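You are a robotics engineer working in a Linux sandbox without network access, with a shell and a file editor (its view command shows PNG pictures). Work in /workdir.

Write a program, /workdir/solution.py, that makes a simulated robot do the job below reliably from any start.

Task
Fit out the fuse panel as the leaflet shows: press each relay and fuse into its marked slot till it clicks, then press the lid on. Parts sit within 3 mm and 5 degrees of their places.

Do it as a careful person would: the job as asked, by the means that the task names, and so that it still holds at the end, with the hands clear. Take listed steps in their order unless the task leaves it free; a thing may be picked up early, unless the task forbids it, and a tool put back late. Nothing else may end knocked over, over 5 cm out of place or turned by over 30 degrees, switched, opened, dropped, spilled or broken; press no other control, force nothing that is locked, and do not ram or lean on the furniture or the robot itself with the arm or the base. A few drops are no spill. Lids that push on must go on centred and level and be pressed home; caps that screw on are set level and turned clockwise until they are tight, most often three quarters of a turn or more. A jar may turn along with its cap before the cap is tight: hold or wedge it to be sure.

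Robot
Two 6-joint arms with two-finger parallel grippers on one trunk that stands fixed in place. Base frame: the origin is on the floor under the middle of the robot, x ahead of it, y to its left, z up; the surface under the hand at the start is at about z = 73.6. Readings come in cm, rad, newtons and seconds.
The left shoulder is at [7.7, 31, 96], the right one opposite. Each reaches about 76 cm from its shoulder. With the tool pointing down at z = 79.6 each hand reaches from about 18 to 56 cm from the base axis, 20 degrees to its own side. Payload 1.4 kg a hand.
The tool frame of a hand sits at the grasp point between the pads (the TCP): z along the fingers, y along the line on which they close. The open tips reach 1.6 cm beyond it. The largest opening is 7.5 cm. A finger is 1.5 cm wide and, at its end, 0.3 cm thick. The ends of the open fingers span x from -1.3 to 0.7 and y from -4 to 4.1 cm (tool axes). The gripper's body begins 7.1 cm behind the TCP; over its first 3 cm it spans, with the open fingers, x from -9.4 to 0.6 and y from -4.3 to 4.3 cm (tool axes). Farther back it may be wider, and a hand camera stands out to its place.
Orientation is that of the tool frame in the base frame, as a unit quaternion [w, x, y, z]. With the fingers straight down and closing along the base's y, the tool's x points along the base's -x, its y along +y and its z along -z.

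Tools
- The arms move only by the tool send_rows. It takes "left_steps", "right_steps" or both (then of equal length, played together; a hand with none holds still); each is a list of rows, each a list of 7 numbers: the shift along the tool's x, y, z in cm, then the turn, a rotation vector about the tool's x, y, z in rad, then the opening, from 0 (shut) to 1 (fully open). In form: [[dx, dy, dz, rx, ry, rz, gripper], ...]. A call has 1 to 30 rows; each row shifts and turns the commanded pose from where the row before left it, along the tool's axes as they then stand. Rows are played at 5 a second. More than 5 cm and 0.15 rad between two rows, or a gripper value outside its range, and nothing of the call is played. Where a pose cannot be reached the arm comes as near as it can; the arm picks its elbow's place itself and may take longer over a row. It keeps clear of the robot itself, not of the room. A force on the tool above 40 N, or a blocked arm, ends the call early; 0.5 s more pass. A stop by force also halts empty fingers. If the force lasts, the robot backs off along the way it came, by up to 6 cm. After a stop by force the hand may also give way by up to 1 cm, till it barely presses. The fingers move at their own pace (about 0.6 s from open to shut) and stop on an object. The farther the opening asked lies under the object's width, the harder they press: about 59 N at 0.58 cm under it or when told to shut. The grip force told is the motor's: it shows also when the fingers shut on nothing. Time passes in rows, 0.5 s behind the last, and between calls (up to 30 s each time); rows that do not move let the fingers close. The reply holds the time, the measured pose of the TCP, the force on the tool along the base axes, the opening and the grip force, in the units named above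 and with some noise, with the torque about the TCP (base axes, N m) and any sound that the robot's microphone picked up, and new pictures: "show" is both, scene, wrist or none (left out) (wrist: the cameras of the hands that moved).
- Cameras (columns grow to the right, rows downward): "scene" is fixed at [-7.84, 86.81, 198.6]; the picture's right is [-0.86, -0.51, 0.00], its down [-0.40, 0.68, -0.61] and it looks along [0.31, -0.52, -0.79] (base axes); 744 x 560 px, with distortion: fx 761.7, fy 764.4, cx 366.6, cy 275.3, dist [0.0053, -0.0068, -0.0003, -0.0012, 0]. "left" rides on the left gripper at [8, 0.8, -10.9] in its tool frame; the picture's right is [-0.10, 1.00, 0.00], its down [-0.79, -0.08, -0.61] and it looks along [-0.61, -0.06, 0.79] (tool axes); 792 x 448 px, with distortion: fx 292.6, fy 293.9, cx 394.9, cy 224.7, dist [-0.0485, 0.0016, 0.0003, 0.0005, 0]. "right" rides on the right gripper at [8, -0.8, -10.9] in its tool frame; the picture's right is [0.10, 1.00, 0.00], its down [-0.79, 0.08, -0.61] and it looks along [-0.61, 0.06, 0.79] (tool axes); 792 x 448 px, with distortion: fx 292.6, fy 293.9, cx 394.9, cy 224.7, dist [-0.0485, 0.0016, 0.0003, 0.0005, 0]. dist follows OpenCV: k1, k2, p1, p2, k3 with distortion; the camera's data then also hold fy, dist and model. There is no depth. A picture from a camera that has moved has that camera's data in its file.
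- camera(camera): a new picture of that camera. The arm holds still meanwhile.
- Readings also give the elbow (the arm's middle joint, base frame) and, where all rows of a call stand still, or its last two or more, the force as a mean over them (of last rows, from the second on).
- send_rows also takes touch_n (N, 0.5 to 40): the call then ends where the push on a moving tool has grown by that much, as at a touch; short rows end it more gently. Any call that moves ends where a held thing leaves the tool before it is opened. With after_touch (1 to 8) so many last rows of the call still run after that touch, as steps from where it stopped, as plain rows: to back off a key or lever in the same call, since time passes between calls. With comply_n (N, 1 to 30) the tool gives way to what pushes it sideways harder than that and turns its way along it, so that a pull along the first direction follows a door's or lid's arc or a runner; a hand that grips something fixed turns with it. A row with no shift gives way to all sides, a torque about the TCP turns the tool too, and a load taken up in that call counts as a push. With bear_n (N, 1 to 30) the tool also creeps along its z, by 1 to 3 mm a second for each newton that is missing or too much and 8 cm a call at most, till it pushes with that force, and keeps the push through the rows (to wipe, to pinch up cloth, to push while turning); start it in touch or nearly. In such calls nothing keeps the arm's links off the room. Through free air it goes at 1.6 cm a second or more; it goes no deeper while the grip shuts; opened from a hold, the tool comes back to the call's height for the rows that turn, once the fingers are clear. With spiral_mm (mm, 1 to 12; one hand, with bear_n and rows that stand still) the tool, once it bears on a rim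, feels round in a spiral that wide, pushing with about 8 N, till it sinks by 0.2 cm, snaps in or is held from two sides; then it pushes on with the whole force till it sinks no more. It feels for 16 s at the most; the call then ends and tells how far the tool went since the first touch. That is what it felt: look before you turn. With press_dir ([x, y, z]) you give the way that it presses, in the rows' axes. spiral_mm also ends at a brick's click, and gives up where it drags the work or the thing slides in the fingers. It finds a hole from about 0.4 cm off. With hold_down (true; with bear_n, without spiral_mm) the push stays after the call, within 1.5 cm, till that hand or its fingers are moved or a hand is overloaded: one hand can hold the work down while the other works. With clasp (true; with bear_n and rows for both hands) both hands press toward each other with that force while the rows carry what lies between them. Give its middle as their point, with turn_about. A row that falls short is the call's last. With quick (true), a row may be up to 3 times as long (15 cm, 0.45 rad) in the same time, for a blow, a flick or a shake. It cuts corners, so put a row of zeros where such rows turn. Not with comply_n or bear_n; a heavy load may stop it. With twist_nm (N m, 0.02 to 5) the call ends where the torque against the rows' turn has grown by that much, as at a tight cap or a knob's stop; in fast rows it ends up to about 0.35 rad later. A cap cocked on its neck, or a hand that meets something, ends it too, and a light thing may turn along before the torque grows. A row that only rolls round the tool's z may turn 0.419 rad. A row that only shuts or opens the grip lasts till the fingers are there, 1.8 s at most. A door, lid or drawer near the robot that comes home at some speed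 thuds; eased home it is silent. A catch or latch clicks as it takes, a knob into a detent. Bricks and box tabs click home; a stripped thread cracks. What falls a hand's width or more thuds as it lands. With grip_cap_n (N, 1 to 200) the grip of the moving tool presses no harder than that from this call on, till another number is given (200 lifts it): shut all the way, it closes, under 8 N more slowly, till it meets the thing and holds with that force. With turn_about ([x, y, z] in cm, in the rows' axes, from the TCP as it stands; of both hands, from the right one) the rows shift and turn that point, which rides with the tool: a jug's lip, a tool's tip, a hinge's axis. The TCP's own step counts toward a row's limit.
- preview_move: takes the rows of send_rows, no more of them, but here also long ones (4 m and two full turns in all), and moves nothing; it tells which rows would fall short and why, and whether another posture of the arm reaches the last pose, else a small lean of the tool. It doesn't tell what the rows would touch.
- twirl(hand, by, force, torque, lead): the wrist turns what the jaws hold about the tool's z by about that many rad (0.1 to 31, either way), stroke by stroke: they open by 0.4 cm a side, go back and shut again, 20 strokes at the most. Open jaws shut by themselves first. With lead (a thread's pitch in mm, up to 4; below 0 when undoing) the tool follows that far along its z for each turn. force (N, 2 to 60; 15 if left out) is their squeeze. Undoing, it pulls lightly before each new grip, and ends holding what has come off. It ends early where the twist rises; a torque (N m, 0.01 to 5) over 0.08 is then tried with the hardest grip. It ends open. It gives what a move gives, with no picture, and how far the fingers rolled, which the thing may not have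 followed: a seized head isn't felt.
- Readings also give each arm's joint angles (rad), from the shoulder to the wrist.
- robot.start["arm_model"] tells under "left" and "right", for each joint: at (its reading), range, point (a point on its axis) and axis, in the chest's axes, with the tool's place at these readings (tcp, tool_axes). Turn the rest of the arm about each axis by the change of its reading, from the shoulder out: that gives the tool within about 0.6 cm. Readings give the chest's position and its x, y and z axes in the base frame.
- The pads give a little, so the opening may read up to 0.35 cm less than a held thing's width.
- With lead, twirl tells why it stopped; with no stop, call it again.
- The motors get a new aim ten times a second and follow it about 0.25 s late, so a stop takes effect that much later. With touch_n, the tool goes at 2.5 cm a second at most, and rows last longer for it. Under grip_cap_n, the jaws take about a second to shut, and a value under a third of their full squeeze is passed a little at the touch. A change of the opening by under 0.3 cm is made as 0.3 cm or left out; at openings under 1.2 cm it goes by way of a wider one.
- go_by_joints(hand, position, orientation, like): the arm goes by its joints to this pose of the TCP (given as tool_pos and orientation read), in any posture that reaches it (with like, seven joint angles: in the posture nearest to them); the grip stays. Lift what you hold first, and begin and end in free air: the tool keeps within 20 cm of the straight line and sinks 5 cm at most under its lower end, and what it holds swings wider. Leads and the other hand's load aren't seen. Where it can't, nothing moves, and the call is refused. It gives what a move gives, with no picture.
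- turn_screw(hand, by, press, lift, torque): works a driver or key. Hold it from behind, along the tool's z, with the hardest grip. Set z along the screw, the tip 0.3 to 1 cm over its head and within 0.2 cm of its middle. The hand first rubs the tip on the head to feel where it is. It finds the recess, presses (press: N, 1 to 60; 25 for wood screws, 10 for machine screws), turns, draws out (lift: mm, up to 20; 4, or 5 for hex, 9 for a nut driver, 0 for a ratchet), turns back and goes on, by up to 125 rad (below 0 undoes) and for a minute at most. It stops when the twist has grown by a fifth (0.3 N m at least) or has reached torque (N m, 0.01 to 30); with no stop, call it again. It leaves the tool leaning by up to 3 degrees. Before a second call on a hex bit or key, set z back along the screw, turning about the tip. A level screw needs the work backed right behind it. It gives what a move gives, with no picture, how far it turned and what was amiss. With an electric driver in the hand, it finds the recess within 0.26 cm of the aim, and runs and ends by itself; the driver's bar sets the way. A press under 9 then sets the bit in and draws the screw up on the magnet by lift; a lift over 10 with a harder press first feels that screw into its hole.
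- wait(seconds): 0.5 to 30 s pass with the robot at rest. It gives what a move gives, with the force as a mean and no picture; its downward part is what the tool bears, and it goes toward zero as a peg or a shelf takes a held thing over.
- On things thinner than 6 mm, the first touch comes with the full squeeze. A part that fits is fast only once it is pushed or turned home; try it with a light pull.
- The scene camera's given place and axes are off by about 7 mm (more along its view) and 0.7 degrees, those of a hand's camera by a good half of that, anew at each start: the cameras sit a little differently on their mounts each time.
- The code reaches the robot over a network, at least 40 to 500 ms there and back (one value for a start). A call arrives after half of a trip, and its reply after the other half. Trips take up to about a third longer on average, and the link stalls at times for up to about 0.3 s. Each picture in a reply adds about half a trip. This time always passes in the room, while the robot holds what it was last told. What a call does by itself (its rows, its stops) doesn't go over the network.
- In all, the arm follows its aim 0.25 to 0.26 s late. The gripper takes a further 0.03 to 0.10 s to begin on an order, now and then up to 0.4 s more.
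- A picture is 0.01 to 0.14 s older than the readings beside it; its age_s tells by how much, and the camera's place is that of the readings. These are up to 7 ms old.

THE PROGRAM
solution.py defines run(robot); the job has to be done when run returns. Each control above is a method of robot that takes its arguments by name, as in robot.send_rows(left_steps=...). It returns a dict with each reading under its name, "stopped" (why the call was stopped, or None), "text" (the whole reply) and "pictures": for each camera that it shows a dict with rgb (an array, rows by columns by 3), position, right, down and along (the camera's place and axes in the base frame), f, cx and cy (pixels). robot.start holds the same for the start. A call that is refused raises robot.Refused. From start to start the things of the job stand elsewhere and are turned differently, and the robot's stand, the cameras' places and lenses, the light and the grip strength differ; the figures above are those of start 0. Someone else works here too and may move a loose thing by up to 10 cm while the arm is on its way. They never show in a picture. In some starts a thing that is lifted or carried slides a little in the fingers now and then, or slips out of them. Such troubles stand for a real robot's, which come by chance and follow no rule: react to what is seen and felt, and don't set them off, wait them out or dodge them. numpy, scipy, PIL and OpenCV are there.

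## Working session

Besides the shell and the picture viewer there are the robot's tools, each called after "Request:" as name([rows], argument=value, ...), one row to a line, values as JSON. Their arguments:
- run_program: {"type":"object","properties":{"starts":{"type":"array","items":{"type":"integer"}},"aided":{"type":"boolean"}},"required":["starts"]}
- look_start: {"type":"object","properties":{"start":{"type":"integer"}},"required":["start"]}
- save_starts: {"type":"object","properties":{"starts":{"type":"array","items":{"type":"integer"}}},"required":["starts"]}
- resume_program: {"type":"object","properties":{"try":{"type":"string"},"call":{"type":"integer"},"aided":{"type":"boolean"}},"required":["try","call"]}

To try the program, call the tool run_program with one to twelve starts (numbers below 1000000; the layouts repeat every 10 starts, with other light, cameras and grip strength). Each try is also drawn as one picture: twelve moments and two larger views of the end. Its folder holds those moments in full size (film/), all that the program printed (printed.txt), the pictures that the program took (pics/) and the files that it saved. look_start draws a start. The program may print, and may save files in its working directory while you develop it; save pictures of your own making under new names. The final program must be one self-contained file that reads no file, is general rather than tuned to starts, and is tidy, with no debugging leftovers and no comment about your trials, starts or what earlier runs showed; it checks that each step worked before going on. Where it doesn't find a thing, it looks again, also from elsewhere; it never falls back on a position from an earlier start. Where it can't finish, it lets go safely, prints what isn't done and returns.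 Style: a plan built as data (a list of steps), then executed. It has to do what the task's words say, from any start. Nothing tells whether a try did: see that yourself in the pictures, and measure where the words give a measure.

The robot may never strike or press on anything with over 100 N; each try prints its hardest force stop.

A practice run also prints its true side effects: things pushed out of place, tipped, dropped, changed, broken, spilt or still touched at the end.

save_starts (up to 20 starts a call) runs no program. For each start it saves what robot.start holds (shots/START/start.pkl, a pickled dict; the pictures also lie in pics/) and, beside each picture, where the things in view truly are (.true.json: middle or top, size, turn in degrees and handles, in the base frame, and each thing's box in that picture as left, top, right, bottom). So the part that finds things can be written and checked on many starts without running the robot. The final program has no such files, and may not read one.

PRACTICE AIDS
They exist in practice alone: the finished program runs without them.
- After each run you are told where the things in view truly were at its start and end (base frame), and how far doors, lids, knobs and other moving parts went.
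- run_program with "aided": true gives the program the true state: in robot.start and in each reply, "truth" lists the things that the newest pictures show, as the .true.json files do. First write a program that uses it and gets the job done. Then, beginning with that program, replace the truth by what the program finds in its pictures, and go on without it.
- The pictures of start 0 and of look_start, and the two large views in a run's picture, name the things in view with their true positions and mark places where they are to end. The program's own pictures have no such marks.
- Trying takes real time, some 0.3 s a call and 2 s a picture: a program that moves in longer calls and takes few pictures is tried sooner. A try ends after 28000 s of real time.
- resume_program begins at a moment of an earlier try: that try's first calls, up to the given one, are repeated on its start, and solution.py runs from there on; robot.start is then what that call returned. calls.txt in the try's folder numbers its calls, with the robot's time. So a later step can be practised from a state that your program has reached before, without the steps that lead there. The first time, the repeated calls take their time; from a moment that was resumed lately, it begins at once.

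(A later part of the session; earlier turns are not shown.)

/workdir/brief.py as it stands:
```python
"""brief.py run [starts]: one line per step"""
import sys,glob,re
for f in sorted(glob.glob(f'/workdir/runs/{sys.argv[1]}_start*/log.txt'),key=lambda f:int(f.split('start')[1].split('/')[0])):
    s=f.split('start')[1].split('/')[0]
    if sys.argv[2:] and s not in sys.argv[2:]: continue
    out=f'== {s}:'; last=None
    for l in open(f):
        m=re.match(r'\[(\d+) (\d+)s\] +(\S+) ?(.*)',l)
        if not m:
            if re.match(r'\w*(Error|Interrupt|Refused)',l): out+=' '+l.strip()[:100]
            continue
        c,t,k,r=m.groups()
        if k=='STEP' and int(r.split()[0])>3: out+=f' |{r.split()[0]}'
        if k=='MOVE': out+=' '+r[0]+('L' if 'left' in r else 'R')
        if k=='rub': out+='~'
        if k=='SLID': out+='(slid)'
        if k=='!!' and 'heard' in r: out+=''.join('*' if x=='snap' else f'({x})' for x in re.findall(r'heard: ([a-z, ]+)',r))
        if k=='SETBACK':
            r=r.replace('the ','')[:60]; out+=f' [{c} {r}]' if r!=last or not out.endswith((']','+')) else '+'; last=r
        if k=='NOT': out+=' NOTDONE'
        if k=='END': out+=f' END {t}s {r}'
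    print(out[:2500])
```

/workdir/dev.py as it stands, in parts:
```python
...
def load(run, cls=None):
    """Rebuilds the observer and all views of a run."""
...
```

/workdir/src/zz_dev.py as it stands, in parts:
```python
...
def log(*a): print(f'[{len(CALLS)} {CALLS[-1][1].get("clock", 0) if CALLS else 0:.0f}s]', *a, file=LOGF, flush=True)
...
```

Request:
run_program(starts=[4,79,57,83,64,21,30,22,25,38], aided=true)

```text
start 4: the program ran to its end; ended at 1370 s after 600 calls; force stops 0; side effects: panel fuse is still touched; picture: runs/025_start4/film.png
truly, at the start (base frame, cm): relay middle [74.2, 29.6, 76.1], turned -105.0 degrees; relay middle [51.9, 49.5, 76.1], turned 136.0 degrees; relay middle [44.0, 44.1, 76.4], turned -16.0 degrees; relay middle [29.4, 37.7, 76.1], turned -78.0 degrees; maxi fuse middle [18.9, 74.8, 75.2], turned -83.0 degrees; maxi fuse middle [37.5, 39.0, 75.2], turned -123.0 degrees; maxi fuse middle [24.2, 42.0, 75.2], turned 34.0 degrees; maxi fuse middle [1.8, 49.7, 75.2], turned -70.0 degrees; maxi fuse middle [39.1, 69.1, 75.2], turned 49.0 degrees; maxi fuse middle [12.4, 47.0, 75.2], turned 8.0 degrees; maxi fuse middle [19.6, 89.3, 75.2], turned -7.0 degrees; maxi fuse middle [11.7, 91.0, 75.2], turned -58.0 degrees; maxi fuse middle [14.5, 53.9, 75.2], turned 158.0 degrees; maxi fuse middle [20.7, 48.5, 75.2], turned -114.0 degrees; fuse panel lid middle [75.6, 50.1, 78.2], turned -5.0 degrees; fuse stand middle [6.4, 69.3, 75.6], turned -30.0 degrees
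truly, at the end (base frame, cm): relay middle [31.5, 61.5, 79.5], turned 150.0 degrees; relay middle [27.6, 63.8, 79.5], turned 150.0 degrees; relay middle [35.3, 59.3, 79.6], turned 150.0 degrees; relay middle [39.0, 57.1, 79.5], turned -30.0 degrees; relay middle [42.8, 54.9, 79.5], turned -30.0 degrees; maxi fuse middle [25.5, 59.9, 79.3], turned 150.0 degrees; maxi fuse middle [29.1, 57.6, 84.8], turned 150.0 degrees; maxi fuse middle [24.2, 42.0, 75.2], turned 34.0 degrees; maxi fuse middle [1.8, 49.7, 75.2], turned -70.0 degrees; maxi fuse middle [26.4, 61.5, 80.0], turned 150.0 degrees; maxi fuse middle [12.4, 47.0, 75.2], turned 8.0 degrees; maxi fuse middle [19.6, 89.3, 75.2], turned -7.0 degrees; maxi fuse middle [11.7, 91.0, 75.2], turned -58.0 degrees; maxi fuse middle [14.5, 53.9, 75.2], turned 158.0 degrees; maxi fuse middle [25.1, 47.1, 75.2], turned -115.0 degrees; fuse panel lid middle [75.6, 50.1, 78.2], turned -5.0 degrees
olution.py", line 2047, in note
    if os.path.exists('/workdir/STOP') or r['clock'] > s.start['clock'] + float(OPT.get('cap', 2400)) or len(SETBACKS) > int(OPT.get('setbacks', 20)): raise KeyboardInterrupt
                                                                                                                                                       ^^^^^^^^^^^^^^^^^^^^^^^
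KeyboardInterrupt

start 79: the program ran to its end; ended at 1304 s after 477 calls; force stops 0; side effects: panel fuse is still touched; picture: runs/025_start79/film.png
truly, at the start (base frame, cm): relay middle [0.6, -55.1, 76.3], turned -19.0 degrees; relay middle [44.0, -58.4, 76.3], turned 91.0 degrees; relay middle [17.8, -73.7, 76.3], turned -32.0 degrees; relay middle [49.3, -51.5, 76.3], turned -53.0 degrees; relay middle [17.8, -45.5, 76.3], turned -30.0 degrees; maxi fuse middle [24.4, -26.9, 75.4], turned 83.0 degrees; maxi fuse middle [51.6, -43.9, 75.4], turned 146.0 degrees; maxi fuse middle [62.5, -29.0, 75.4], turned -125.0 degrees; maxi fuse middle [30.7, -23.9, 75.4], turned 54.0 degrees; maxi fuse middle [22.8, -36.0, 75.4], turned -100.0 degrees; maxi fuse middle [36.2, -18.6, 75.4], turned 108.0 degrees; maxi fuse middle [45.1, -8.0, 75.4], turned 115.0 degrees; maxi fuse middle [64.1, -17.2, 75.4], turned -26.0 degrees; maxi fuse middle [57.6, -39.4, 75.4], turned 23.0 degrees; maxi fuse middle [30.6, -31.1, 75.4], turned -6.0 degrees; fuse panel lid middle [30.3, -86.6, 78.4], turned 173.0 degrees
truly, at the end (base frame, cm): relay middle [45.0, -39.5, 79.7], turned -124.0 degrees; relay middle [42.5, -43.2, 79.7], turned -124.0 degrees; relay middle [40.1, -46.8, 79.7], turned -124.0 degrees; relay middle [37.6, -50.5, 79.7], turned -124.0 degrees; relay middle [35.2, -54.1, 79.7], turned -124.0 degrees; maxi fuse middle [24.4, -26.9, 75.4], turned 83.0 degrees; maxi fuse middle [51.6, -43.9, 75.4], turned 146.0 degrees; maxi fuse middle [36.4, -44.3, 80.0], turned 56.0 degrees; maxi fuse middle [38.9, -40.7, 79.4], turned 56.0 degrees; maxi fuse middle [41.3, -37.1, 79.4], turned 56.0 degrees; maxi fuse middle [36.2,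 -18.6, 75.4], turned 108.0 degrees; maxi fuse middle [45.1, -8.0, 75.4], turned 115.0 degrees; maxi fuse middle [64.1, -17.2, 75.4], turned -26.0 degrees; maxi fuse middle [57.6, -39.4, 75.4], turned 23.0 degrees; maxi fuse middle [30.6, -31.1, 75.4], turned -6.0 degrees; fuse panel lid middle [30.3, -86.6, 78.4], turned 173.0 degrees
olution.py", line 2047, in note
    if os.path.exists('/workdir/STOP') or r['clock'] > s.start['clock'] + float(OPT.get('cap', 2400)) or len(SETBACKS) > int(OPT.get('setbacks', 20)): raise KeyboardInterrupt
                                                                                                                                                       ^^^^^^^^^^^^^^^^^^^^^^^
KeyboardInterrupt

start 57: the program ran to its end; ended at 1488 s after 615 calls; force stops 0; side effects: none; picture: runs/025_start57/film.png
truly, at the start (base frame, cm): relay middle [54.0, -10.2, 76.1], turned 97.0 degrees; relay middle [49.1, -32.9, 76.1], turned 173.0 degrees; relay middle [47.4, -24.4, 76.1], turned 0.0 degrees; relay middle [62.6, -45.4, 76.1], turned -142.0 degrees; relay middle [53.9, 4.0, 76.1], turned -126.0 degrees; maxi fuse middle [53.4, 16.8, 75.2], turned 148.0 degrees; maxi fuse middle [53.3, 46.3, 75.2], turned -29.0 degrees; maxi fuse middle [74.5, 41.3, 75.2], turned 107.0 degrees; maxi fuse middle [41.1, 18.3, 75.2], turned 20.0 degrees; maxi fuse middle [54.6, -2.1, 75.2], turned 26.0 degrees; maxi fuse middle [69.9, 21.4, 75.2], turned 74.0 degrees; maxi fuse middle [51.0, 27.2, 75.2], turned 117.0 degrees; maxi fuse middle [69.6, 47.4, 75.2], turned 157.0 degrees; maxi fuse middle [78.3, 11.8, 75.2], turned 62.0 degrees; maxi fuse middle [42.4, 12.7, 75.2], turned 58.0 degrees; fuse panel lid middle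 [79.2, -31.8, 78.2], turned -67.0 degrees
truly, at the end (base frame, cm): relay middle [69.9, 10.9, 79.6], turned -81.0 degrees; relay middle [70.6, 6.6, 79.5], turned 99.0 degrees; relay middle [71.3, 2.2, 79.6], turned 99.0 degrees; relay middle [72.6, -6.4, 79.5], turned 99.0 degrees; relay middle [72.0, -2.1, 79.5], turned 99.0 degrees; maxi fuse middle [68.3, -7.1, 79.3], turned 99.0 degrees; maxi fuse middle [67.6, -2.8, 79.3], turned 99.0 degrees; maxi fuse middle [66.9, 1.5, 79.3], turned 99.0 degrees; maxi fuse middle [66.3, 5.9, 79.3], turned 99.0 degrees; maxi fuse middle [65.6, 10.3, 79.3], turned 99.0 degrees; maxi fuse middle [64.0, -7.8, 79.3], turned 99.0 degrees; maxi fuse middle [61.9, 5.2, 79.3], turned 99.0 degrees; maxi fuse middle [62.6, 0.8, 79.3], turned -81.0 degrees; maxi fuse middle [78.3, 11.8, 75.2], turned 62.0 degrees; maxi fuse middle [61.2, 9.6, 79.3], turned 99.0 degrees; fuse panel lid middle [79.2, -31.8, 78.2], turned -67.0 degrees
Not done: fit 50 A into slot 4 of row 3 (it is out of sight or reach).
Not done: press the lid on (an earlier step is not done).

start 83: the program ran to its end; ended at 1692 s after 768 calls; force stops 0; side effects: none; picture: runs/025_start83/film.png
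truly, at the start (base frame, cm): relay middle [63.3, -40.6, 76.3], turned -143.0 degrees; relay middle [24.1, -47.3, 76.3], turned -157.0 degrees; relay middle [23.1, -54.8, 76.3], turned -144.0 degrees; relay middle [30.5, -26.3, 76.3], turned -27.0 degrees; relay middle [52.7, -43.2, 76.4], turned -131.0 degrees; maxi fuse middle [38.9, -9.6, 75.3], turned 100.0 degrees; maxi fuse middle [63.3, 22.5, 75.3], turned 94.0 degrees; maxi fuse middle [38.9, 22.1, 75.3], turned -22.0 degrees; maxi fuse middle [71.9, -0.1, 75.3], turned -88.0 degrees; maxi fuse middle [59.7, 14.3, 75.3], turned 82.0 degrees; maxi fuse middle [29.5, -0.3, 75.3], turned -12.0 degrees; maxi fuse middle [64.8, -3.3, 75.3], turned -10.0 degrees; maxi fuse middle [45.5, -7.4, 75.3], turned -142.0 degrees; maxi fuse middle [67.2, -28.3, 75.3], turned 99.0 degrees; maxi fuse middle [67.6, -13.1, 75.3], turned -64.0 degrees; fuse panel lid middle [57.2, -59.4, 78.4], turned -96.0 degrees
truly, at the end (base frame, cm): relay middle [56.9, -18.7, 79.7], turned -100.0 degrees; relay middle [55.4, -27.3, 79.7], turned -100.0 degrees; relay middle [56.2, -23.0, 79.7], turned 80.0 degrees; relay middle [54.7, -31.7, 79.7], turned -100.0 degrees; relay middle [53.9, -36.0, 79.7], turned -100.0 degrees; maxi fuse middle [52.6, -17.9, 79.4], turned 80.0 degrees; maxi fuse middle [51.8, -22.3, 79.4], turned 80.0 degrees; maxi fuse middle [46.0, -30.2, 79.4], turned 80.0 degrees; maxi fuse middle [50.3, -31.0, 79.4], turned 80.0 degrees; maxi fuse middle [49.6, -35.2, 79.4], turned 80.0 degrees; maxi fuse middle [48.3, -17.2, 79.4], turned 80.0 degrees; maxi fuse middle [47.5, -21.5, 79.5], turned 80.0 degrees; maxi fuse middle [46.7, -25.8, 79.5], turned 80.0 degrees; maxi fuse middle [51.1, -26.6, 79.4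], turned 80.0 degrees; maxi fuse middle [45.3, -34.5, 79.5], turned 80.0 degrees; fuse panel lid middle [57.2, -59.4, 78.4], turned -96.0 degrees
olution.py", line 2047, in note
    if os.path.exists('/workdir/STOP') or r['clock'] > s.start['clock'] + float(OPT.get('cap', 2400)) or len(SETBACKS) > int(OPT.get('setbacks', 20)): raise KeyboardInterrupt
                                                                                                                                                       ^^^^^^^^^^^^^^^^^^^^^^^
KeyboardInterrupt

start 64: the program ran to its end; ended at 1700 s after 618 calls; force stops 0; side effects: none; picture: runs/025_start64/film.png
truly, at the start (base frame, cm): relay middle [57.6, -30.5, 75.2], turned -150.0 degrees; relay middle [55.9, -0.7, 75.2], turned 91.0 degrees; relay middle [46.5, 1.1, 75.4], turned -61.0 degrees; relay middle [35.6, -18.6, 75.2], turned 53.0 degrees; relay middle [31.7, 6.9, 75.2], turned -123.0 degrees; maxi fuse middle [50.5, 40.5, 74.2], turned -128.0 degrees; maxi fuse middle [38.3, 2.1, 74.2], turned -168.0 degrees; maxi fuse middle [31.0, 13.6, 74.2], turned -11.0 degrees; maxi fuse middle [20.6, 34.9, 74.2], turned -115.0 degrees; maxi fuse middle [60.7, 22.2, 74.2], turned 4.0 degrees; maxi fuse middle [26.2, 25.5, 74.2], turned -37.0 degrees; maxi fuse middle [61.2, 50.3, 74.2], turned -52.0 degrees; maxi fuse middle [56.8, 57.1, 74.2], turned -103.0 degrees; maxi fuse middle [32.6, 28.8, 74.2], turned 113.0 degrees; maxi fuse middle [33.2, 20.7, 74.2], turned -159.0 degrees; fuse panel lid middle [73.1, -17.0, 77.3], turned -50.0 degrees
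truly, at the end (base frame, cm): relay middle [48.9, 26.6, 78.6], turned 105.0 degrees; relay middle [50.0, 22.3, 78.6], turned -75.0 degrees; relay middle [51.1, 18.1, 78.6], turned -75.0 degrees; relay middle [52.2, 13.8, 78.6], turned -75.0 degrees; relay middle [53.4, 9.5, 78.6], turned -75.0 degrees; maxi fuse middle [44.6, 25.4, 78.3], turned 105.0 degrees; maxi fuse middle [45.7, 21.2, 78.4], turned 105.0 degrees; maxi fuse middle [46.8, 16.9, 78.4], turned 105.0 degrees; maxi fuse middle [48.0, 12.7, 78.3], turned 105.0 degrees; maxi fuse middle [49.1, 8.4, 78.3], turned 105.0 degrees; maxi fuse middle [44.8, 7.3, 78.3], turned 105.0 degrees; maxi fuse middle [42.6, 15.7, 78.3], turned 105.0 degrees; maxi fuse middle [41.5, 20.0, 78.3], turned 105.0 degrees; maxi fuse middle [43.7, 11.6, 78.3], turned 105.0 degrees; maxi fuse middle [40.4, 24.3, 78.3], turned 105.0 degrees; fuse panel lid middle [46.8, 16.9, 80.1], turned -75.0 degrees

start 21: the program ran to its end; ended at 1226 s after 532 calls; force stops 0; side effects: none; picture: runs/025_start21/film.png
truly, at the start (base frame, cm): relay middle [36.7, -10.5, 74.5], turned 162.0 degrees; relay middle [52.5, -37.5, 74.5], turned 154.0 degrees; relay middle [35.4, -55.7, 74.5], turned -148.0 degrees; relay middle [37.9, -20.0, 74.5], turned -86.0 degrees; relay middle [46.5, -31.7, 74.5], turned -119.0 degrees; maxi fuse middle [38.1, 23.2, 73.5], turned -86.0 degrees; maxi fuse middle [69.7, -9.1, 73.5], turned -2.0 degrees; maxi fuse middle [57.5, 37.3, 73.5], turned 58.0 degrees; maxi fuse middle [74.0, 11.0, 73.5], turned 102.0 degrees; maxi fuse middle [67.1, 9.5, 73.5], turned 14.0 degrees; maxi fuse middle [40.1, 5.1, 73.5], turned -69.0 degrees; maxi fuse middle [52.9, 30.4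, 73.5], turned -81.0 degrees; maxi fuse middle [30.1, 4.2, 73.5], turned -88.0 degrees; maxi fuse middle [41.3, -5.2, 73.5], turned 157.0 degrees; maxi fuse middle [40.0, 16.4, 73.5], turned 170.0 degrees; fuse panel lid middle [58.3, -56.3, 76.6], turned 87.0 degrees
truly, at the end (base frame, cm): relay middle [58.1, -3.6, 77.9], turned -100.0 degrees; relay middle [57.3, -7.9, 77.9], turned -100.0 degrees; relay middle [56.5, -12.3, 77.9], turned -100.0 degrees; relay middle [55.7, -16.6, 77.9], turned -100.0 degrees; relay middle [54.9, -20.9, 77.9], turned -100.0 degrees; maxi fuse middle [53.7, -2.8, 77.6], turned 80.0 degrees; maxi fuse middle [52.9, -7.1, 77.6], turned 80.0 degrees; maxi fuse middle [47.0, -15.0, 77.7], turned 80.0 degrees; maxi fuse middle [51.4, -15.8, 77.6], turned 80.0 degrees; maxi fuse middle [50.6, -20.1, 77.6], turned 80.0 degrees; maxi fuse middle [46.3, -19.3, 77.6], turned 80.0 degrees; maxi fuse middle [47.8, -10.7, 77.6], turned 80.0 degrees; maxi fuse middle [48.6, -6.3, 77.6], turned 80.0 degrees; maxi fuse middle [52.1, -11.5, 77.6], turned 80.0 degrees; maxi fuse middle [49.4, -2.0, 77.6], turned 80.0 degrees; fuse panel lid middle [52.2, -11.4, 79.4], turned 80.0 degrees

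start 30: the program ran to its end; ended at 1308 s after 546 calls; force stops 0; side effects: none; picture: runs/025_start30/film.png
truly, at the start (base frame, cm): relay middle [37.2, -12.6, 75.1], turned 27.0 degrees; relay middle [54.8, -14.0, 75.1], turned 147.0 degrees; relay middle [32.6, 5.9, 75.1], turned 5.0 degrees; relay middle [34.0, -34.1, 75.1], turned 79.0 degrees; relay middle [25.9, -12.4, 75.1], turned 34.0 degrees; maxi fuse middle [33.1, 38.6, 74.1], turned -39.0 degrees; maxi fuse middle [62.8, 4.3, 74.1], turned 76.0 degrees; maxi fuse middle [35.8, 46.2, 74.1], turned 20.0 degrees; maxi fuse middle [55.1, 33.9, 74.1], turned 12.0 degrees; maxi fuse middle [30.8, 32.9, 74.1], turned 89.0 degrees; maxi fuse middle [62.3, 28.4, 74.1], turned 125.0 degrees; maxi fuse middle [64.8, 20.3, 74.1], turned -127.0 degrees; maxi fuse middle [33.1, 16.4, 74.1], turned 99.0 degrees; maxi fuse middle [56.4, 48.1, 74.1], turned 10.0 degrees; maxi fuse middle [37.9, 53.0, 74.1], turned 59.0 degrees; fuse panel lid middle [71.6, -31.2, 77.2], turned 52.0 degrees
truly, at the end (base frame, cm): maxi fuse middle [47.2, -1.4, 78.2], turned 96.0 degrees; fuse panel lid middle [50.7, 7.8, 80.0], turned 96.0 degrees; fuse stand middle [46.2, 37.5, 74.6], turned -84.0 degrees; relay stand middle [46.3, -22.8, 74.6], turned -84.0 degrees

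start 22: the program ran to its end; ended at 1613 s after 582 calls; force stops 0; side effects: none; picture: runs/025_start22/film.png
truly, at the start (base frame, cm): relay middle [30.0, -20.1, 75.5], turned -12.0 degrees; relay middle [48.4, -12.9, 75.8], turned -88.0 degrees; relay middle [31.3, -29.7, 75.5], turned -85.0 degrees; relay middle [35.7, 3.1, 75.5], turned 49.0 degrees; relay middle [32.3, -3.8, 75.5], turned -63.0 degrees; maxi fuse middle [67.2, -4.5, 74.5], turned -4.0 degrees; maxi fuse middle [54.7, 18.9, 74.5], turned 167.0 degrees; maxi fuse middle [70.7, 31.7, 74.5], turned -97.0 degrees; maxi fuse middle [61.2, 27.0, 74.5], turned 154.0 degrees; maxi fuse middle [37.7, 11.1, 74.5], turned 102.0 degrees; maxi fuse middle [26.7, 9.8, 74.5], turned 3.0 degrees; maxi fuse middle [63.4, 13.6, 74.5], turned -16.0 degrees; maxi fuse middle [41.0, 19.0, 74.5], turned 96.0 degrees; maxi fuse middle [61.0, 21.6, 74.5], turned 175.0 degrees; maxi fuse middle [27.0, 43.6, 74.5], turned -27.0 degrees; fuse panel lid middle [64.0, -30.3, 77.6], turned 96.0 degrees
truly, at the end (base frame, cm): relay middle [55.4, 10.9, 78.9], turned 92.0 degrees; relay middle [55.5, 6.5, 78.9], turned 92.0 degrees; relay middle [55.6, 2.1, 78.9], turned -88.0 degrees; relay middle [55.9, -6.7, 78.9], turned 92.0 degrees; relay middle [55.8, -2.3, 79.0], turned -88.0 degrees; maxi fuse middle [58.0, -14.2, 75.6], turned -95.0 degrees; maxi fuse middle [51.4, -2.4, 78.6], turned 92.0 degrees; maxi fuse middle [47.0, -2.6, 78.6], turned 92.0 degrees; maxi fuse middle [51.1, 6.3, 78.6], turned 92.0 degrees; maxi fuse middle [51.0, 10.8, 78.6], turned 92.0 degrees; maxi fuse middle [46.6, 10.7, 78.6], turned 92.0 degrees; maxi fuse middle [46.8, 1.8, 78.6], turned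 92.0 degrees; maxi fuse middle [46.7, 6.2, 78.6], turned 92.0 degrees; maxi fuse middle [51.2, 1.9, 78.6], turned 92.0 degrees; maxi fuse middle [47.1, -6.9, 78.6], turned 92.0 degrees; fuse panel lid middle [64.0, -30.3, 77.6], turned 96.0 degrees
Not done: fit 60 A into slot 5 of row 2 (it is out of sight or reach).
Not done: press the lid on (an earlier step is not done).

start 25: the program ran to its end; ended at 1695 s after 672 calls; force stops 0; side effects: none; picture: runs/025_start25/film.png
truly, at the start (base frame, cm): relay middle [48.6, -55.3, 75.4], turned -41.0 degrees; relay middle [35.5, -5.1, 75.4], turned 137.0 degrees; relay middle [26.5, -17.8, 75.4], turned -51.0 degrees; relay middle [62.3, -16.7, 75.4], turned 171.0 degrees; relay middle [42.5, -18.6, 75.7], turned -91.0 degrees; maxi fuse middle [37.9, 1.1, 74.4], turned -68.0 degrees; maxi fuse middle [34.9, -16.3, 74.4], turned 126.0 degrees; maxi fuse middle [36.9, 9.2, 74.4], turned -174.0 degrees; maxi fuse middle [61.6, 12.7, 74.4], turned 17.0 degrees; maxi fuse middle [57.0, 18.6, 74.4], turned 71.0 degrees; maxi fuse middle [31.6, 21.7, 74.4], turned 51.0 degrees; maxi fuse middle [50.7, 12.1, 74.4], turned 61.0 degrees; maxi fuse middle [61.1, 4.8, 74.4], turned -5.0 degrees; maxi fuse middle [68.4, 27.7, 74.4], turned -104.0 degrees; maxi fuse middle [58.3, 28.0, 74.4], turned -44.0 degrees; fuse panel lid middle [53.8, -32.8, 77.5], turned -89.0 degrees
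truly, at the end (base frame, cm): relay middle [54.3, -12.7, 78.8], turned -91.0 degrees; maxi fuse middle [49.9, -12.7, 78.5], turned 89.0 degrees; maxi fuse middle [45.6, -8.1, 78.5], turned 89.0 degrees; maxi fuse middle [45.5, -12.6, 78.5], turned 89.0 degrees; fuse panel lid middle [50.1, -3.9, 80.3], turned -91.0 degrees; relay stand middle [42.0, -33.7, 74.9], turned -91.0 degrees

start 38: the program ran to its end; ended at 1478 s after 570 calls; force stops 0; side effects: none; picture: runs/025_start38/film.png
truly, at the start (base frame, cm): relay middle [47.5, -22.3, 75.7], turned -46.0 degrees; relay middle [31.2, -6.8, 75.7], turned -97.0 degrees; relay middle [52.9, -55.3, 75.7], turned -10.0 degrees; relay middle [39.4, -19.3, 75.7], turned -18.0 degrees; relay middle [34.2, -33.1, 75.7], turned -71.0 degrees; maxi fuse middle [71.3, 19.3, 74.7], turned 17.0 degrees; maxi fuse middle [32.7, -19.2, 74.7], turned 95.0 degrees; maxi fuse middle [67.3, 26.3, 74.7], turned 43.0 degrees; maxi fuse middle [60.8, 12.2, 74.7], turned -124.0 degrees; maxi fuse middle [40.9, 16.4, 74.7], turned -104.0 degrees; maxi fuse middle [65.6, 2.8, 74.7], turned -125.0 degrees; maxi fuse middle [49.8, 9.0, 74.9], turned 44.0 degrees; maxi fuse middle [40.8, 2.0, 74.7], turned -18.0 degrees; maxi fuse middle [71.4, 10.8, 74.7], turned 180.0 degrees; maxi fuse middle [28.1, 14.5, 74.7], turned -21.0 degrees; fuse panel lid middle [58.1, -35.0, 77.8], turned 87.0 degrees
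truly, at the end (base frame, cm): relay middle [56.4, -1.9, 79.1], turned -92.0 degrees; relay middle [56.6, 2.6, 79.1], turned 88.0 degrees; relay middle [56.3, -6.3, 79.1], turned 88.0 degrees; relay middle [56.1, -10.7, 79.2], turned 88.0 degrees; relay middle [56.0, -15.1, 79.1], turned 88.0 degrees; maxi fuse middle [51.6, -14.9, 78.8], turned 88.0 degrees; maxi fuse middle [52.1, -1.7, 78.8], turned 88.0 degrees; maxi fuse middle [51.9, -6.1, 78.9], turned 88.0 degrees; maxi fuse middle [51.7, -10.5, 78.8], turned 88.0 degrees; maxi fuse middle [52.2, 2.7, 78.8], turned 88.0 degrees; maxi fuse middle [47.8, 2.9, 78.8], turned 88.0 degrees; maxi fuse middle [47.7, -1.6, 78.8], turned 88.0 degrees; maxi fuse middle [47.5, -5.9, 78.8], turned 88.0 degrees; maxi fuse middle [47.3, -10.3, 78.8], turned 88.0 degrees; maxi fuse middle [47.2, -14.7, 78.8], turned 88.0 degrees; fuse panel lid middle [51.9, -6.1, 80.6], turned 88.0 degrees
```

```bash
cd /workdir; python3 brief.py 025 | cut -c1-900
```

```text
== 4: |4 dL [43 20 A is not where it was] dL dL |5 cL fL~* |6 cL fL~* |7 cL fL [144 MAIN is not where it was] fL~* |8 cL cL fL~* |9 cL cL fL~* |10 cL fL~* fL(pop)~~~ [312 60 A does not go in] pL cL fL~* fL(pop)~~~ [390 60 A does not go in] pL cL fL~~~ [432 60 A does not go in] pL fL~~*~ fL(pop)~* |11 cL fL~ [517 left arm stopped: out of reach]~ [522 left arm stopped: out of reach]~ [527 left arm stopped: out of reach] [528 40 A does not go in] pL fL~ [551 left arm stopped: out of reach]~ [557 left arm stopped: out of reach]~ [563 left arm stopped: out of reach] [564 40 A does not go in] pL fL~ [586 left arm stopped: out of reach]~ [592 left arm stopped: out of reach]~ [598 left arm stopped: out of reach] [599 40 A does not go in] KeyboardInterrupt END 1370s real 1710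 cpu 103 MB 366
== 21: |4 dL dL dR dR dL |5 cR fR~* |6 cR fR~* |7 fR~* |8 fR~* |9 cR(slid) fR~* |10 fR~* |11 cR fR~* |12 cR fR~* |13 cL fR~* |14 cL fR~* |15 fL~* |16 cL fL~* |17 cL fR~* |18 cL fR~* |19 fL~* |20 fR~* |21 END 1226s real 1514 cpu 97 MB 369
== 22: |4 dL dL dL [60 30 A is not where it was] dR dL [87 30 A is not where it was] dL dL |5 cR fL~* |6 cR fL~~~* |7 fR~* |8 fR~* |9 cR fR~* |10 cR fL~* |11 cL fR~* |12 cL fR~* |13 cL fL~* |14 cR [389 fingers missed 60 A]+ NOTDONE |15 fL~* |16 cL fL~* |17 cL fR~* |18 cL fR [513 50 A is not where it was] fR~* |19 cL fL~* |14 [581 it is out of sight or reach] NOTDONE |21 END 1613s real 1807 cpu 108 MB 370
== 25: |4 cR [49 fingers missed PUMP] dL dR |5 cR fL~~~ [111 FAN does not go in] pL [115 left arm stopped: stopped in row 11 (left hand): held thing ] cL(slid) fL(slid) fL [163 FAN is not where it was] fL~~~ [192 FAN does not go in] pL(slid) fL~* |6 cR fR~* |7 cR fR~* |8 cR fR~* |9 cR cR(slid) fR~* |10 fL~* |11 cR fR~* |12 fL~* |13 cL fR~* |14 cL fR~* |15 fL~* |16 cL fR~* |17 cL [546 30 A is not where it was] cL fR~* |18 cL fL~* |19 cL fR~* |20 fR~* |21 END 1695s real 2008 cpu 145 MB 370
== 30: |4 cL |5 fL~* |6 cR fL [94 something keeps fingers from FAN] fL~* |7 cL fL~* |8 cR fR~* |9 cL cR fL~* |10 cL fL~* |11 fL~* |12 cL fL~* |13 cL fR~* |14 cL fL~* |15 cL fL~* |16 cL fL~* |17 cL fR~* |18 cL fL~* |19 cL fR~* |20 fR~* |21 END 1308s real 1594 cpu 101 MB 371
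== 38: |4 dL [52 30 A is not where it was] cL dL dL dL dL |5 fL~* |6 cR fR~* |7 cR fR~* |8 cR fR~* |9 cR fR~* |10 cL fR~* |11 cR fR~* |12 cL fR~* |13 cL fR~* |14 cL fR~* |15 fL~* |16 cL fR~* |17 cR fL~* |18 cL fR~* |19 fL~* |20 fR~* |21 END 1478s real 1690 cpu 103 MB 371
== 57: |4 dL [51 30 A is not where it was] dL |5 cR fL~* [96 left arm stopped: stopped in row 3 (left hand): arm was bloc] |6 cR cR cR cL fL~* |7 cL cR cL fL~* [225 left arm stopped: stopped in row 3 (left hand): arm was bloc] |8 cL cR fR~* |9 cR cR cR fR~* |10 cR fL~* |11 cL fL~~* |12 cL fR~* |13 cL fR~* |14 cL fR~* |15 cL fL~* |16 cL fL~* |17 cL fR~* |18 [582 it is out of sight or reach] NOTDONE |19 cL fR~* |18 [614 it is out of sight or reach] NOTDONE |21 END 1488s real 1737 cpu 133 MB 365
== 64: |4 dL |5 cR fL~* |6 cR fL~* |7 cR(slid) fL~* |8 cR fL(slid) fL~* |9 cL cR fL [242 PUMP is not where it was] fR~* |10 cL fL~ [296 left arm stopped: out of reach] pL* |11 cL fL~* |12 fL~* |13 cL fL~* |14 cL fR~* |15 cL fL~ [450 left arm stopped: out of reach] pL* |16 cL fR~* |17 cL fR~* |18 cL fL~* |19 cL fL~* |20 fR~* |21 END 1700s real 1915 cpu 109 MB 361
== 79: |4 cR |5 fR~* |6 cR fR~* |7 cR(slid) fR~~~ [144 MAIN does not go in] pR fR~~~* |8 cR(slid) fR~* |9 cR [212 PUMP is not where it was] dR fR~* |10 fR~* |11 cR fR~ [290 right arm stopped: out of reach] pR* |12 cR fR~ [330 right arm stopped: out of reach]~ [336 right arm stopped: out of reach]~ [341 50 A does not go in] pR fR~ [368 right arm stopped: out of reach]~ [375 right arm stopped: out of reach]~ [381 right arm stopped: out of reach] [382 50 A does not go in] pR fR~ [403 right arm stopped: out of reach]~~ [412 50 A does not go in] pR(slid) fR~ [441 right arm stopped: out of reach]~ [448 right arm stopped: out of reach]~ [454 right arm stopped: out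 of reach] [455 50 A does not go in] pR(slid) fR~ [476 right arm stopped: out of reach] KeyboardInterrupt END 1303s real 1609 cpu 98 MB 376
== 83: |4 dL dL dR [71 FAN is not where it was] cR cR dR dR cR dR |5 fR~* |6 cR [170 something keeps fingers from FAN] cR(slid) fR(slid) fR~ pR [242 FAN does not click] pR [257 FAN does not click] pR [274 FAN does not click] pR [291 FAN does not click] pR [306 FAN does not click]+ NOTDONE |7 fR~ pR [342 MAIN does not click] pR [357 MAIN does not click] pR [372 MAIN does not click] pR [388 MAIN does not click] pR [404 MAIN does not click]+ NOTDONE |8 cR fR~* |9 cR [438 PUMP is not where it was] cR(slid) cR fR~* |10 cR fR~* |11 cL fR~* |12 fR~* |13 cL fR~* |14 cL fR~* |15 cL fR~* |16 fR~* |17 fR~* |18 cL fR~* |19 cR fR~* [763 right arm stopped: out of reach] |6 [767 it is out of sight or reach] NOTDONE |7 [767 it is out of sight or reach] NOTDONE |21 KeyboardInterrupt END 1692s real 2017 cpu 123 MB 367
```

```bash
cd /workdir && cat lg.sh; ./lg.sh 025_start83 218 258 170; echo; ./lg.sh 025_start83 325 342 170 | grep -v snap; grep -h "!!" runs/025_start*/log.txt | grep -o "heard[^']*" | sort | uniq -c
```

```text
#!/bin/bash
# lg.sh run_start from to
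awk -v a=$2 -v b=$3 '{c=substr($1,2)+0} c>=a && c<=b' /workdir/runs/$1/log.txt | sed 's/  */ /g; s/ [0-9]*s\]/]/' | cut -c1-${4:-150}
[218] bear 13.0 0.15 [ 0.35 0.01 -0.24 0.09 -1.24 0.15] [1.3, 0.9, 10.2] ([56.2, -23.0, 79.7], 80.0, 1)
[219] bear 18.0 0.27 [ 0.46 -0. -0.39 0.01 -1.53 0.25] [1.1, 0.4, 13.1] ([56.2, -23.0, 79.7], 80.0, 0)
[220] bear 23.0 0.30 [ 0.73 0.04 -0.7 0.01 -2.01 0.33] [2.6, -0.2, 21.1] ([56.2, -23.0, 79.7], 80.0, 0)
[221] bear 22.0 0.33 [ 0.49 0.23 -0.64 0.37 -1.01 -0.02] [0.7, 0.4, 21.3] ([56.2, -23.0, 79.8], 80.0, 2)
[222] bear 22.0 0.34 [ 0.82 0.18 -0.61 -0.13 -2.27 0.07] [3.6, 0.2, 21.7] ([56.1, -23.0, 79.8], 80.0, 3)
[223] bear 4 0.16 [ 0.09 0.06 0.05 -0.35 -0.7 -0.17] [-4.4, -1.4, 6.2] ([56.1, -23.0, 79.8], 80.0, 3)
[224] bear 0.5 0.21 [ 0.05 -0.01 0.2 -0.24 -0.22 -0.07] [-3.4, -1.0, 2.2] ([56.1, -23.0, 79.8], 80.0, 4)
[226] MOVE push FAN right 0.6 lean -12 -12 X [ 55.87 -24.48 80.96] [ 55.87 -24.48 80.96] rest 3
[228] snap 227 [-0.01 -0.11 -0.01 0.03 -0.02 0.19] 0.85
[229] snap 229 [ 0.01 -0.03 -0.01 0.03 -0.03 1.1 ] 0.59
[231] settled [-0.02 0.22 -0.13 -0.33 -0.04 -0.15]
[232] snap 232 held [ 0.17 -0.08 0. -0.02 -0. -0.01] 0.56
[233] bear 11.2 0.33 [ 0.17 0.18 0.05 0.47 -0.39 0.95] [-9.3, 0.8, 10.2] ([56.2, -23.0, 79.7], 80.0, 1)
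[234] bear 18.2 0.33 [ 0.28 0.25 -0.14 0.73 -0.68 0.74] [-7.4, 1.3, 16.2] ([56.2, -23.0, 79.7], 80.0, 1)
[235] bear 25.2 0.43 [ 0.52 0.3 -0.47 0.95 -1.08 0.79] [0.2, 0.4, 25.7] ([56.2, -23.0, 79.7], 80.0, 1)
[236] bear 32.199999999999996 -0.06 [ 0.74 0.44 -1.11 1.27 -1.59 0.75] [4.3, 0.3, 30.5] ([56.2, -23.0, 79.7], 80.0, 0)
[237] bear 30.799999999999997 -0.08 [ 0.72 0.59 -1.07 4.13 -1.35 0.5 ] [-0.3, 3.2, 28.8] ([56.2, -23.0, 79.7], 80.0, 1)
[238] bear 30.799999999999997 -0.11 [ 0.66 0.26 -1.13 -0.45 -1.95 0.57] [-3.4, -1.9, 28.3] ([56.2, -23.0, 79.7], 80.0, 0)
[239] bear 4 0.24 [ 0.11 0.06 0.12 -1.17 -0.4 0.51] [-5.8, -1.0, 6.5] ([56.2, -23.0, 79.7], 80.0, 0)
[240] bear 0.5 0.25 [ 0.19 0.02 0.24 -1.1 -0.46 0.21] [-13.8, 0.0, 0.4] ([56.2, -23.0, 79.7], 80.0, 0)
[242] SETBACK the FAN does not click
[242] MOVE push FAN right 0.8 lean 24 24 [ 55.87 -24.48 80.96] [ 55.87 -24.48 80.96] rest 3
[244] snap 243 [ 0.34 -0.07 -0.02 -0.01 -0.02 -0.13] 0.78
[245] snap 245 [ 0.09 0.02 -0.04 -0. 0.04 0.42] 0.88
[246] settled [ 0.03 -0.02 0.12 0.09 0.16 -0.22]
[247] snap 247 held [-0.39 0.02 0. -0.01 -0.04 -0.06] 0.65
[248] bear 11.2 0.19 [ 0.28 -0.02 -0.1 0.33 -0.6 0.18] [-3.0, -0.9, 9.8] ([56.2, -23.0, 79.7], 80.0, 0)
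[249] bear 18.2 0.35 [ 0.4 0. -0.24 0.38 -0.96 0.25] [7.0, 1.4, 16.4] ([56.2, -23.0, 79.7], 80.0, 0)
[250] bear 25.2 0.35 [ 0.71 0.11 -0.6 0.6 -1.58 0.25] [5.5, 0.4, 23.9] ([56.2, -23.0, 79.7], 80.0, 0)
[251] bear 32.199999999999996 -0.17 [ 0.95 0.2 -1.26 0.89 -2.41 0.25] [-0.7, -1.3, 28.9] ([56.2, -23.0, 79.7], 80.0, 0)
[252] bear 30.799999999999997 -0.17 [ 0.8 0.11 -1.24 1.38 -1.81 0.22] [-4.6, -0.8, 26.4] ([56.2, -23.0, 79.7], 80.0, 1)
[253] bear 30.799999999999997 -0.06 [ 1.19 0.19 -1.08 0.06 -2.97 0.27] [11.2, 1.0, 28.4] ([56.1, -23.0, 79.8], 80.0, 4)
[254] bear 4 0.27 [ 0.15 0.1 0.18 -0.07 -0.54 0.01] [7.3, 1.3, 4.0] ([56.1, -23.0, 79.8], 80.0, 4)
[255] bear 0.5 0.23 [ 0.14 -0. 0.22 -0.06 -0.36 0.07] [-5.6, -1.9, 2.4] ([56.1, -23.0, 79.8], 80.0, 4)
[257] SETBACK the FAN does not click

[325] bear 0.5 0.16 [ 0.09 0.01 0.14 -0.13 -0.43 0.07] [11.3, -4.0, -0.4] ([55.4, -27.4, 79.8], -100.0, 3)
[327] MOVE push MAIN right 0.5 lean 0 0 X [ 54.98 -28.79 80.96] [ 54.98 -28.79 80.96] rest 3
[331] settled [-0.01 0.04 -0.12 -0.02 -0.05 -0.2 ]
[333] bear 11.2 0.21 [-0.08 -0.16 -0.02 -0.53 0.58 -0.45] [-8.8, 0.3, 8.2] ([55.4, -27.4, 79.7], -100.0, 0)
[334] bear 18.2 0.21 [-0.14 -0.21 -0.18 -0.66 0.67 -0.39] [1.5, 0.3, 16.7] ([55.4, -27.4, 79.7], -100.0, 0)
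[335] bear 25.2 0.36 [-0.28 -0.33 -0.47 -0.84 0.87 -0.35] [7.2, 0.5, 24.7] ([55.4, -27.4, 79.7], -100.0, 0)
[336] bear 32.199999999999996 -0.13 [-0.49 -0.35 -1.09 -1.03 1.49 -0.3 ] [8.2, -1.3, 29.9] ([55.4, -27.4, 79.7], -100.0, 0)
[337] bear 30.799999999999997 -0.19 [-0.58 -0.57 -1.09 -4.27 1.36 -0.17] [-1.1, 3.0, 29.5] ([55.4, -27.4, 79.7], -100.0, 0)
[338] bear 30.799999999999997 0.01 [-0.42 -0.17 -0.93 1.09 1.62 0.05] [4.1, -1.5, 30.0] ([55.4, -27.4, 79.7], -100.0, 1)
[339] bear 4 0.16 [-0.04 -0.02 0.07 1.18 0.43 -0.3 ] [-11.7, -0.5, 3.8] ([55.4, -27.3, 79.7], -100.0, 1)
[340] bear 0.5 0.20 [-0. 0. 0.19 1.17 0.27 -0.32] [-5.4, -0.8, 0.3] ([55.4, -27.3, 79.7], -100.0, 1)
[342] SETBACK the MAIN does not click
[342] MOVE push MAIN right 0.7 lean 12 12 X [ 54.98 -28.79 80.96] [ 54.98 -28.79 80.96] rest 3
      3 heard: pop
    137 heard: snap
```

```bash
cd /workdir && for a in "4 510 517" "79 326 330" "64 292 296" "83 758 763"; do set -- $a; echo "== $1"; ./lg.sh 025_start$1 $2 $3 420 | grep -v "snap \|settled"; done
```

```text
== 4
[510] picked 2.77 [ 0.04 -0. -0.15 -0.26 0.09 0. ]
[512] seat [-0.02 -0.02 -0.01 -0.02 -0.01 -0.09]
[515] rub [0.45 0.01] ([29.2, 57.6, 79.9], 150.0, 6)
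[516] !! None ["left hand out of reach, approached as far as the arm can: row 2 (row 2: the arm would meet the robot's body; short by 0.8 cm and 0.017 rad)"]
[517] SETBACK the left arm stopped: out of reach
== 79
[327] rub [0.15 0.1 ] ([36.1, -44.3, 80.6], 56.0, 0)
[328] bear 8.0 0.91 [-0.1 -0.14 0.62 -0.17 0.24 0.08] [2.9, -1.6, 4.4] ([36.4, -44.4, 80.2], 56.0, 1)
[329] !! None ["right hand out of reach, approached as far as the arm can: row 1 (row 1: the arm would meet the robot's body; short by 1.2 cm and 0.035 rad)"]
[330] SETBACK the right arm stopped: out of reach
== 64
[292] bear 8.0 0.69 [ 0.17 -0.03 0.41 0.21 -1.11 -0.38] [3.5, 3.5, 4.0] ([44.5, 25.4, 78.9], 105.0, 4)
[293] bear 13.0 0.59 [ 0.38 -0.13 0.07 0.07 -1.32 -0.51] [3.1, 0.1, 12.8] ([44.5, 25.4, 78.9], 105.0, 5)
[294] bear 18.0 0.54 [ 0.71 -0.15 -0.25 -0.3 -1.96 -0.67] [1.5, 0.9, 15.0] ([44.5, 25.4, 78.8], 105.0, 5)
[295] !! None ["left hand out of reach, approached as far as the arm can: row 2 (row 2: the arm would meet the robot's body; short by 1.2 cm and 0.035 rad)"]
[296] SETBACK the left arm stopped: out of reach
== 83
[758] rub [-0. 0.04] ([45.3, -34.4, 80.3], 80.0, 1)
[759] bear 8.0 0.66 [ 0.18 0.03 0.35 0.26 -0.9 0.16] [-0.2, 0.4, 8.1] ([45.3, -34.5, 80.0], 80.0, 1)
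[760] bear 13.0 0.62 [ 0.44 0.12 0.05 0.32 -1.48 0.1 ] [2.9, -0.6, 11.2] ([45.3, -34.5, 79.9], 80.0, 1)
[761] bear 18.0 0.55 [ 0.77 0.1 -0.31 0.28 -1.84 0.17] [3.6, -0.9, 14.8] ([45.3, -34.5, 79.8], 80.0, 1)
[762] !! None ["right hand out of reach, approached as far as the arm can: row 2 (row 2: the arm would meet the robot's body; short by 1.4 cm and 0.052 rad)", 'heard: snap']
[763] SETBACK the right arm stopped: out of reach
```

```bash
cd /workdir && ./lg.sh 025_start83 203 218 170 | grep -v "snap "; echo; ./lg.sh 025_start83 307 324 170 | grep -v "snap "; python3 - <<'E'
import pickle
d=pickle.load(open('/workdir/runs/025_start83/log.pkl','rb'))
for t in d['calls'][-1][1]['truth']:
    if t['name']=='relay' or t['centre'][2]>79: print({k:v for k,v in t.items() if k not in('box','name','size','handles')})
E
ls runs/025_start83 runs/025_start83/film | head -50 | tr '\n' ' '; cat runs/025_start83/printed.txt | head -5; sed -n '215,222p' runs/025_start83/calls.txt | cut -c1-200
```

```text
[203] MOVE fit FAN right 1.2 lean 34 34 [ 21.77 -63.9 77.76] [ 55.87 -24.48 80.56] rest 3
[209] settled [ 0.36 0.25 -0.01 -0.32 0.64 0.18]
[211] picked 2.73 [-0.31 0. 0.2 0. 0.64 -0. ]
[213] seat [-0.01 -0.09 -0.04 0.19 -0.11 -0.01]
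[215] settled [ 0.14 -0.07 0.08 0.17 0.17 -0.22]
[216] rub [0.13 0.04] ([56.2, -23.0, 79.7], 80.0, 1)
[217] bear 8.0 0.20 [ 0.13 -0.03 -0.06 0.1 -0.75 0.16] [6.2, 0.3, 6.0] ([56.2, -23.0, 79.7], 80.0, 1)
[218] bear 13.0 0.15 [ 0.35 0.01 -0.24 0.09 -1.24 0.15] [1.3, 0.9, 10.2] ([56.2, -23.0, 79.7], 80.0, 1)

[310] settled [ 0.1 0.03 0.19 -0.36 0.43 0.14]
[312] picked 2.71 [ 0.02 -0.08 0.21 0.43 0.03 -0.01]
[314] seat [ 0.05 0.13 0.06 0.13 -0.3 0.01]
[316] settled [ 0. -0.2 -0.06 0.27 0.12 -0.38]
[317] rub [-0.1 -0.29] ([55.4, -27.3, 79.8], -100.0, 1)
[318] bear 8.0 0.02 [ 0.03 -0.11 -0.21 -1.81 0.19 0.31] [1.4, 0.7, 7.0] ([55.4, -27.3, 79.7], -99.0, 1)
[319] bear 13.0 0.01 [-0. -0.1 -0.33 -1.7 0.25 0.3 ] [2.9, 0.5, 11.4] ([55.4, -27.3, 79.7], -100.0, 1)
[320] bear 18.0 -0.02 [-0.11 -0.14 -0.46 -1.58 0.44 0.15] [4.7, 0.2, 15.3] ([55.4, -27.3, 79.7], -100.0, 1)
[321] bear 23.0 -0.02 [-0.19 -0.17 -0.67 -1.69 0.66 -0.08] [1.2, -0.2, 21.4] ([55.4, -27.3, 79.7], -100.0, 1)
[322] bear 22.0 0.07 [-0.21 0.01 -0.56 1.13 0.68 -0.13] [-2.3, 0.0, 18.4] ([55.4, -27.3, 79.7], -100.0, 1)
[323] bear 22.0 0.05 [-0.07 -0.26 -0.58 -3.1 0.49 -0.03] [-0.3, 2.9, 20.0] ([55.4, -27.4, 79.7], -100.0, 1)
[324] bear 4 0.13 [ 0.02 0. 0. -1.72 -0.41 0.58] [1.7, 1.2, 1.2] ([55.4, -27.4, 79.8], -99.0, 2)
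{'centre': [56.9, -18.7, 79.7], 'yaw': -100.0, 'tilt': 0, 'foot_top_z': [77.8, 81.6]}
{'centre': [55.4, -27.3, 79.7], 'yaw': -100.0, 'tilt': 0, 'foot_top_z': [77.8, 81.6]}
{'centre': [56.2, -23.0, 79.7], 'yaw': 80.0, 'tilt': 0, 'foot_top_z': [77.8, 81.6]}
{'centre': [54.7, -31.7, 79.7], 'yaw': -100.0, 'tilt': 0, 'foot_top_z': [77.8, 81.6]}
{'centre': [53.9, -36.0, 79.7], 'yaw': -100.0, 'tilt': 0, 'foot_top_z': [77.8, 81.6]}
{'centre': [52.6, -17.9, 79.4], 'yaw': 80.0, 'tilt': 0, 'foot_top_z': [77.8, 81.1]}
{'centre': [51.8, -22.3, 79.4], 'yaw': 80.0, 'tilt': 0, 'foot_top_z': [77.8, 81.1]}
{'centre': [46.0, -30.2, 79.4], 'yaw': 80.0, 'tilt': 0, 'foot_top_z': [77.8, 81.1]}
{'centre': [50.3, -31.0, 79.4], 'yaw': 80.0, 'tilt': 1, 'foot_top_z': [77.8, 81.1]}
{'centre': [49.6, -35.2, 79.4], 'yaw': 80.0, 'tilt': 0, 'foot_top_z': [77.8, 81.1]}
{'centre': [48.3, -17.2, 79.4], 'yaw': 80.0, 'tilt': 0, 'foot_top_z': [77.8, 81.1]}
{'centre': [47.5, -21.5, 79.5], 'yaw': 80.0, 'tilt': 0, 'foot_top_z': [77.9, 81.2]}
{'centre': [46.7, -25.8, 79.5], 'yaw': 80.0, 'tilt': 0, 'foot_top_z': [77.9, 81.2]}
{'centre': [51.1, -26.6, 79.4], 'yaw': 80.0, 'tilt': 0, 'foot_top_z': [77.8, 81.1]}
{'centre': [45.3, -34.5, 79.5], 'yaw': 80.0, 'tilt': 0, 'foot_top_z': [77.9, 81.2]}
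runs/025_start83: calls.txt film film.png log.pkl log.txt pics printed.txt solution.py state10_487.pkl state11_517.pkl state12_550.pkl state13_568.pkl state14_601.pkl state15_633.pkl state16_666.pkl state17_684.pkl state18_702.pkl state19_734.pkl state21_767.pkl state4_37.pkl state5_145.pkl state6_163.pkl state6_767.pkl state7_306.pkl state7_767.pkl state8_404.pkl state9_436.pkl  runs/025_start83/film: 00_0s.png 01_37s.png 02_91s.png 03_170s.png 04_275s.png 05_383s.png 06_597s.png 07_826s.png 08_1026s.png 09_1200s.png 10_1489s.png 11_1692s.png olution.py", line 2047, in note
    if os.path.exists('/workdir/STOP') or r['clock'] > s.start['clock'] + float(OPT.get('cap', 2400)) or len(SETBACKS) > int(OPT.get('setbacks', 20)): raise KeyboardInterrupt
                                                                                                                                                       ^^^^^^^^^^^^^^^^^^^^^^^
KeyboardInterrupt

215 590.0 s send_rows
216 596.6 s send_rows
217 597.9 s send_rows
218 599.2 s send_rows
219 600.4 s send_rows
220 601.7 s send_rows
221 602.9 s send_rows
222 604.2 s send_rows
```

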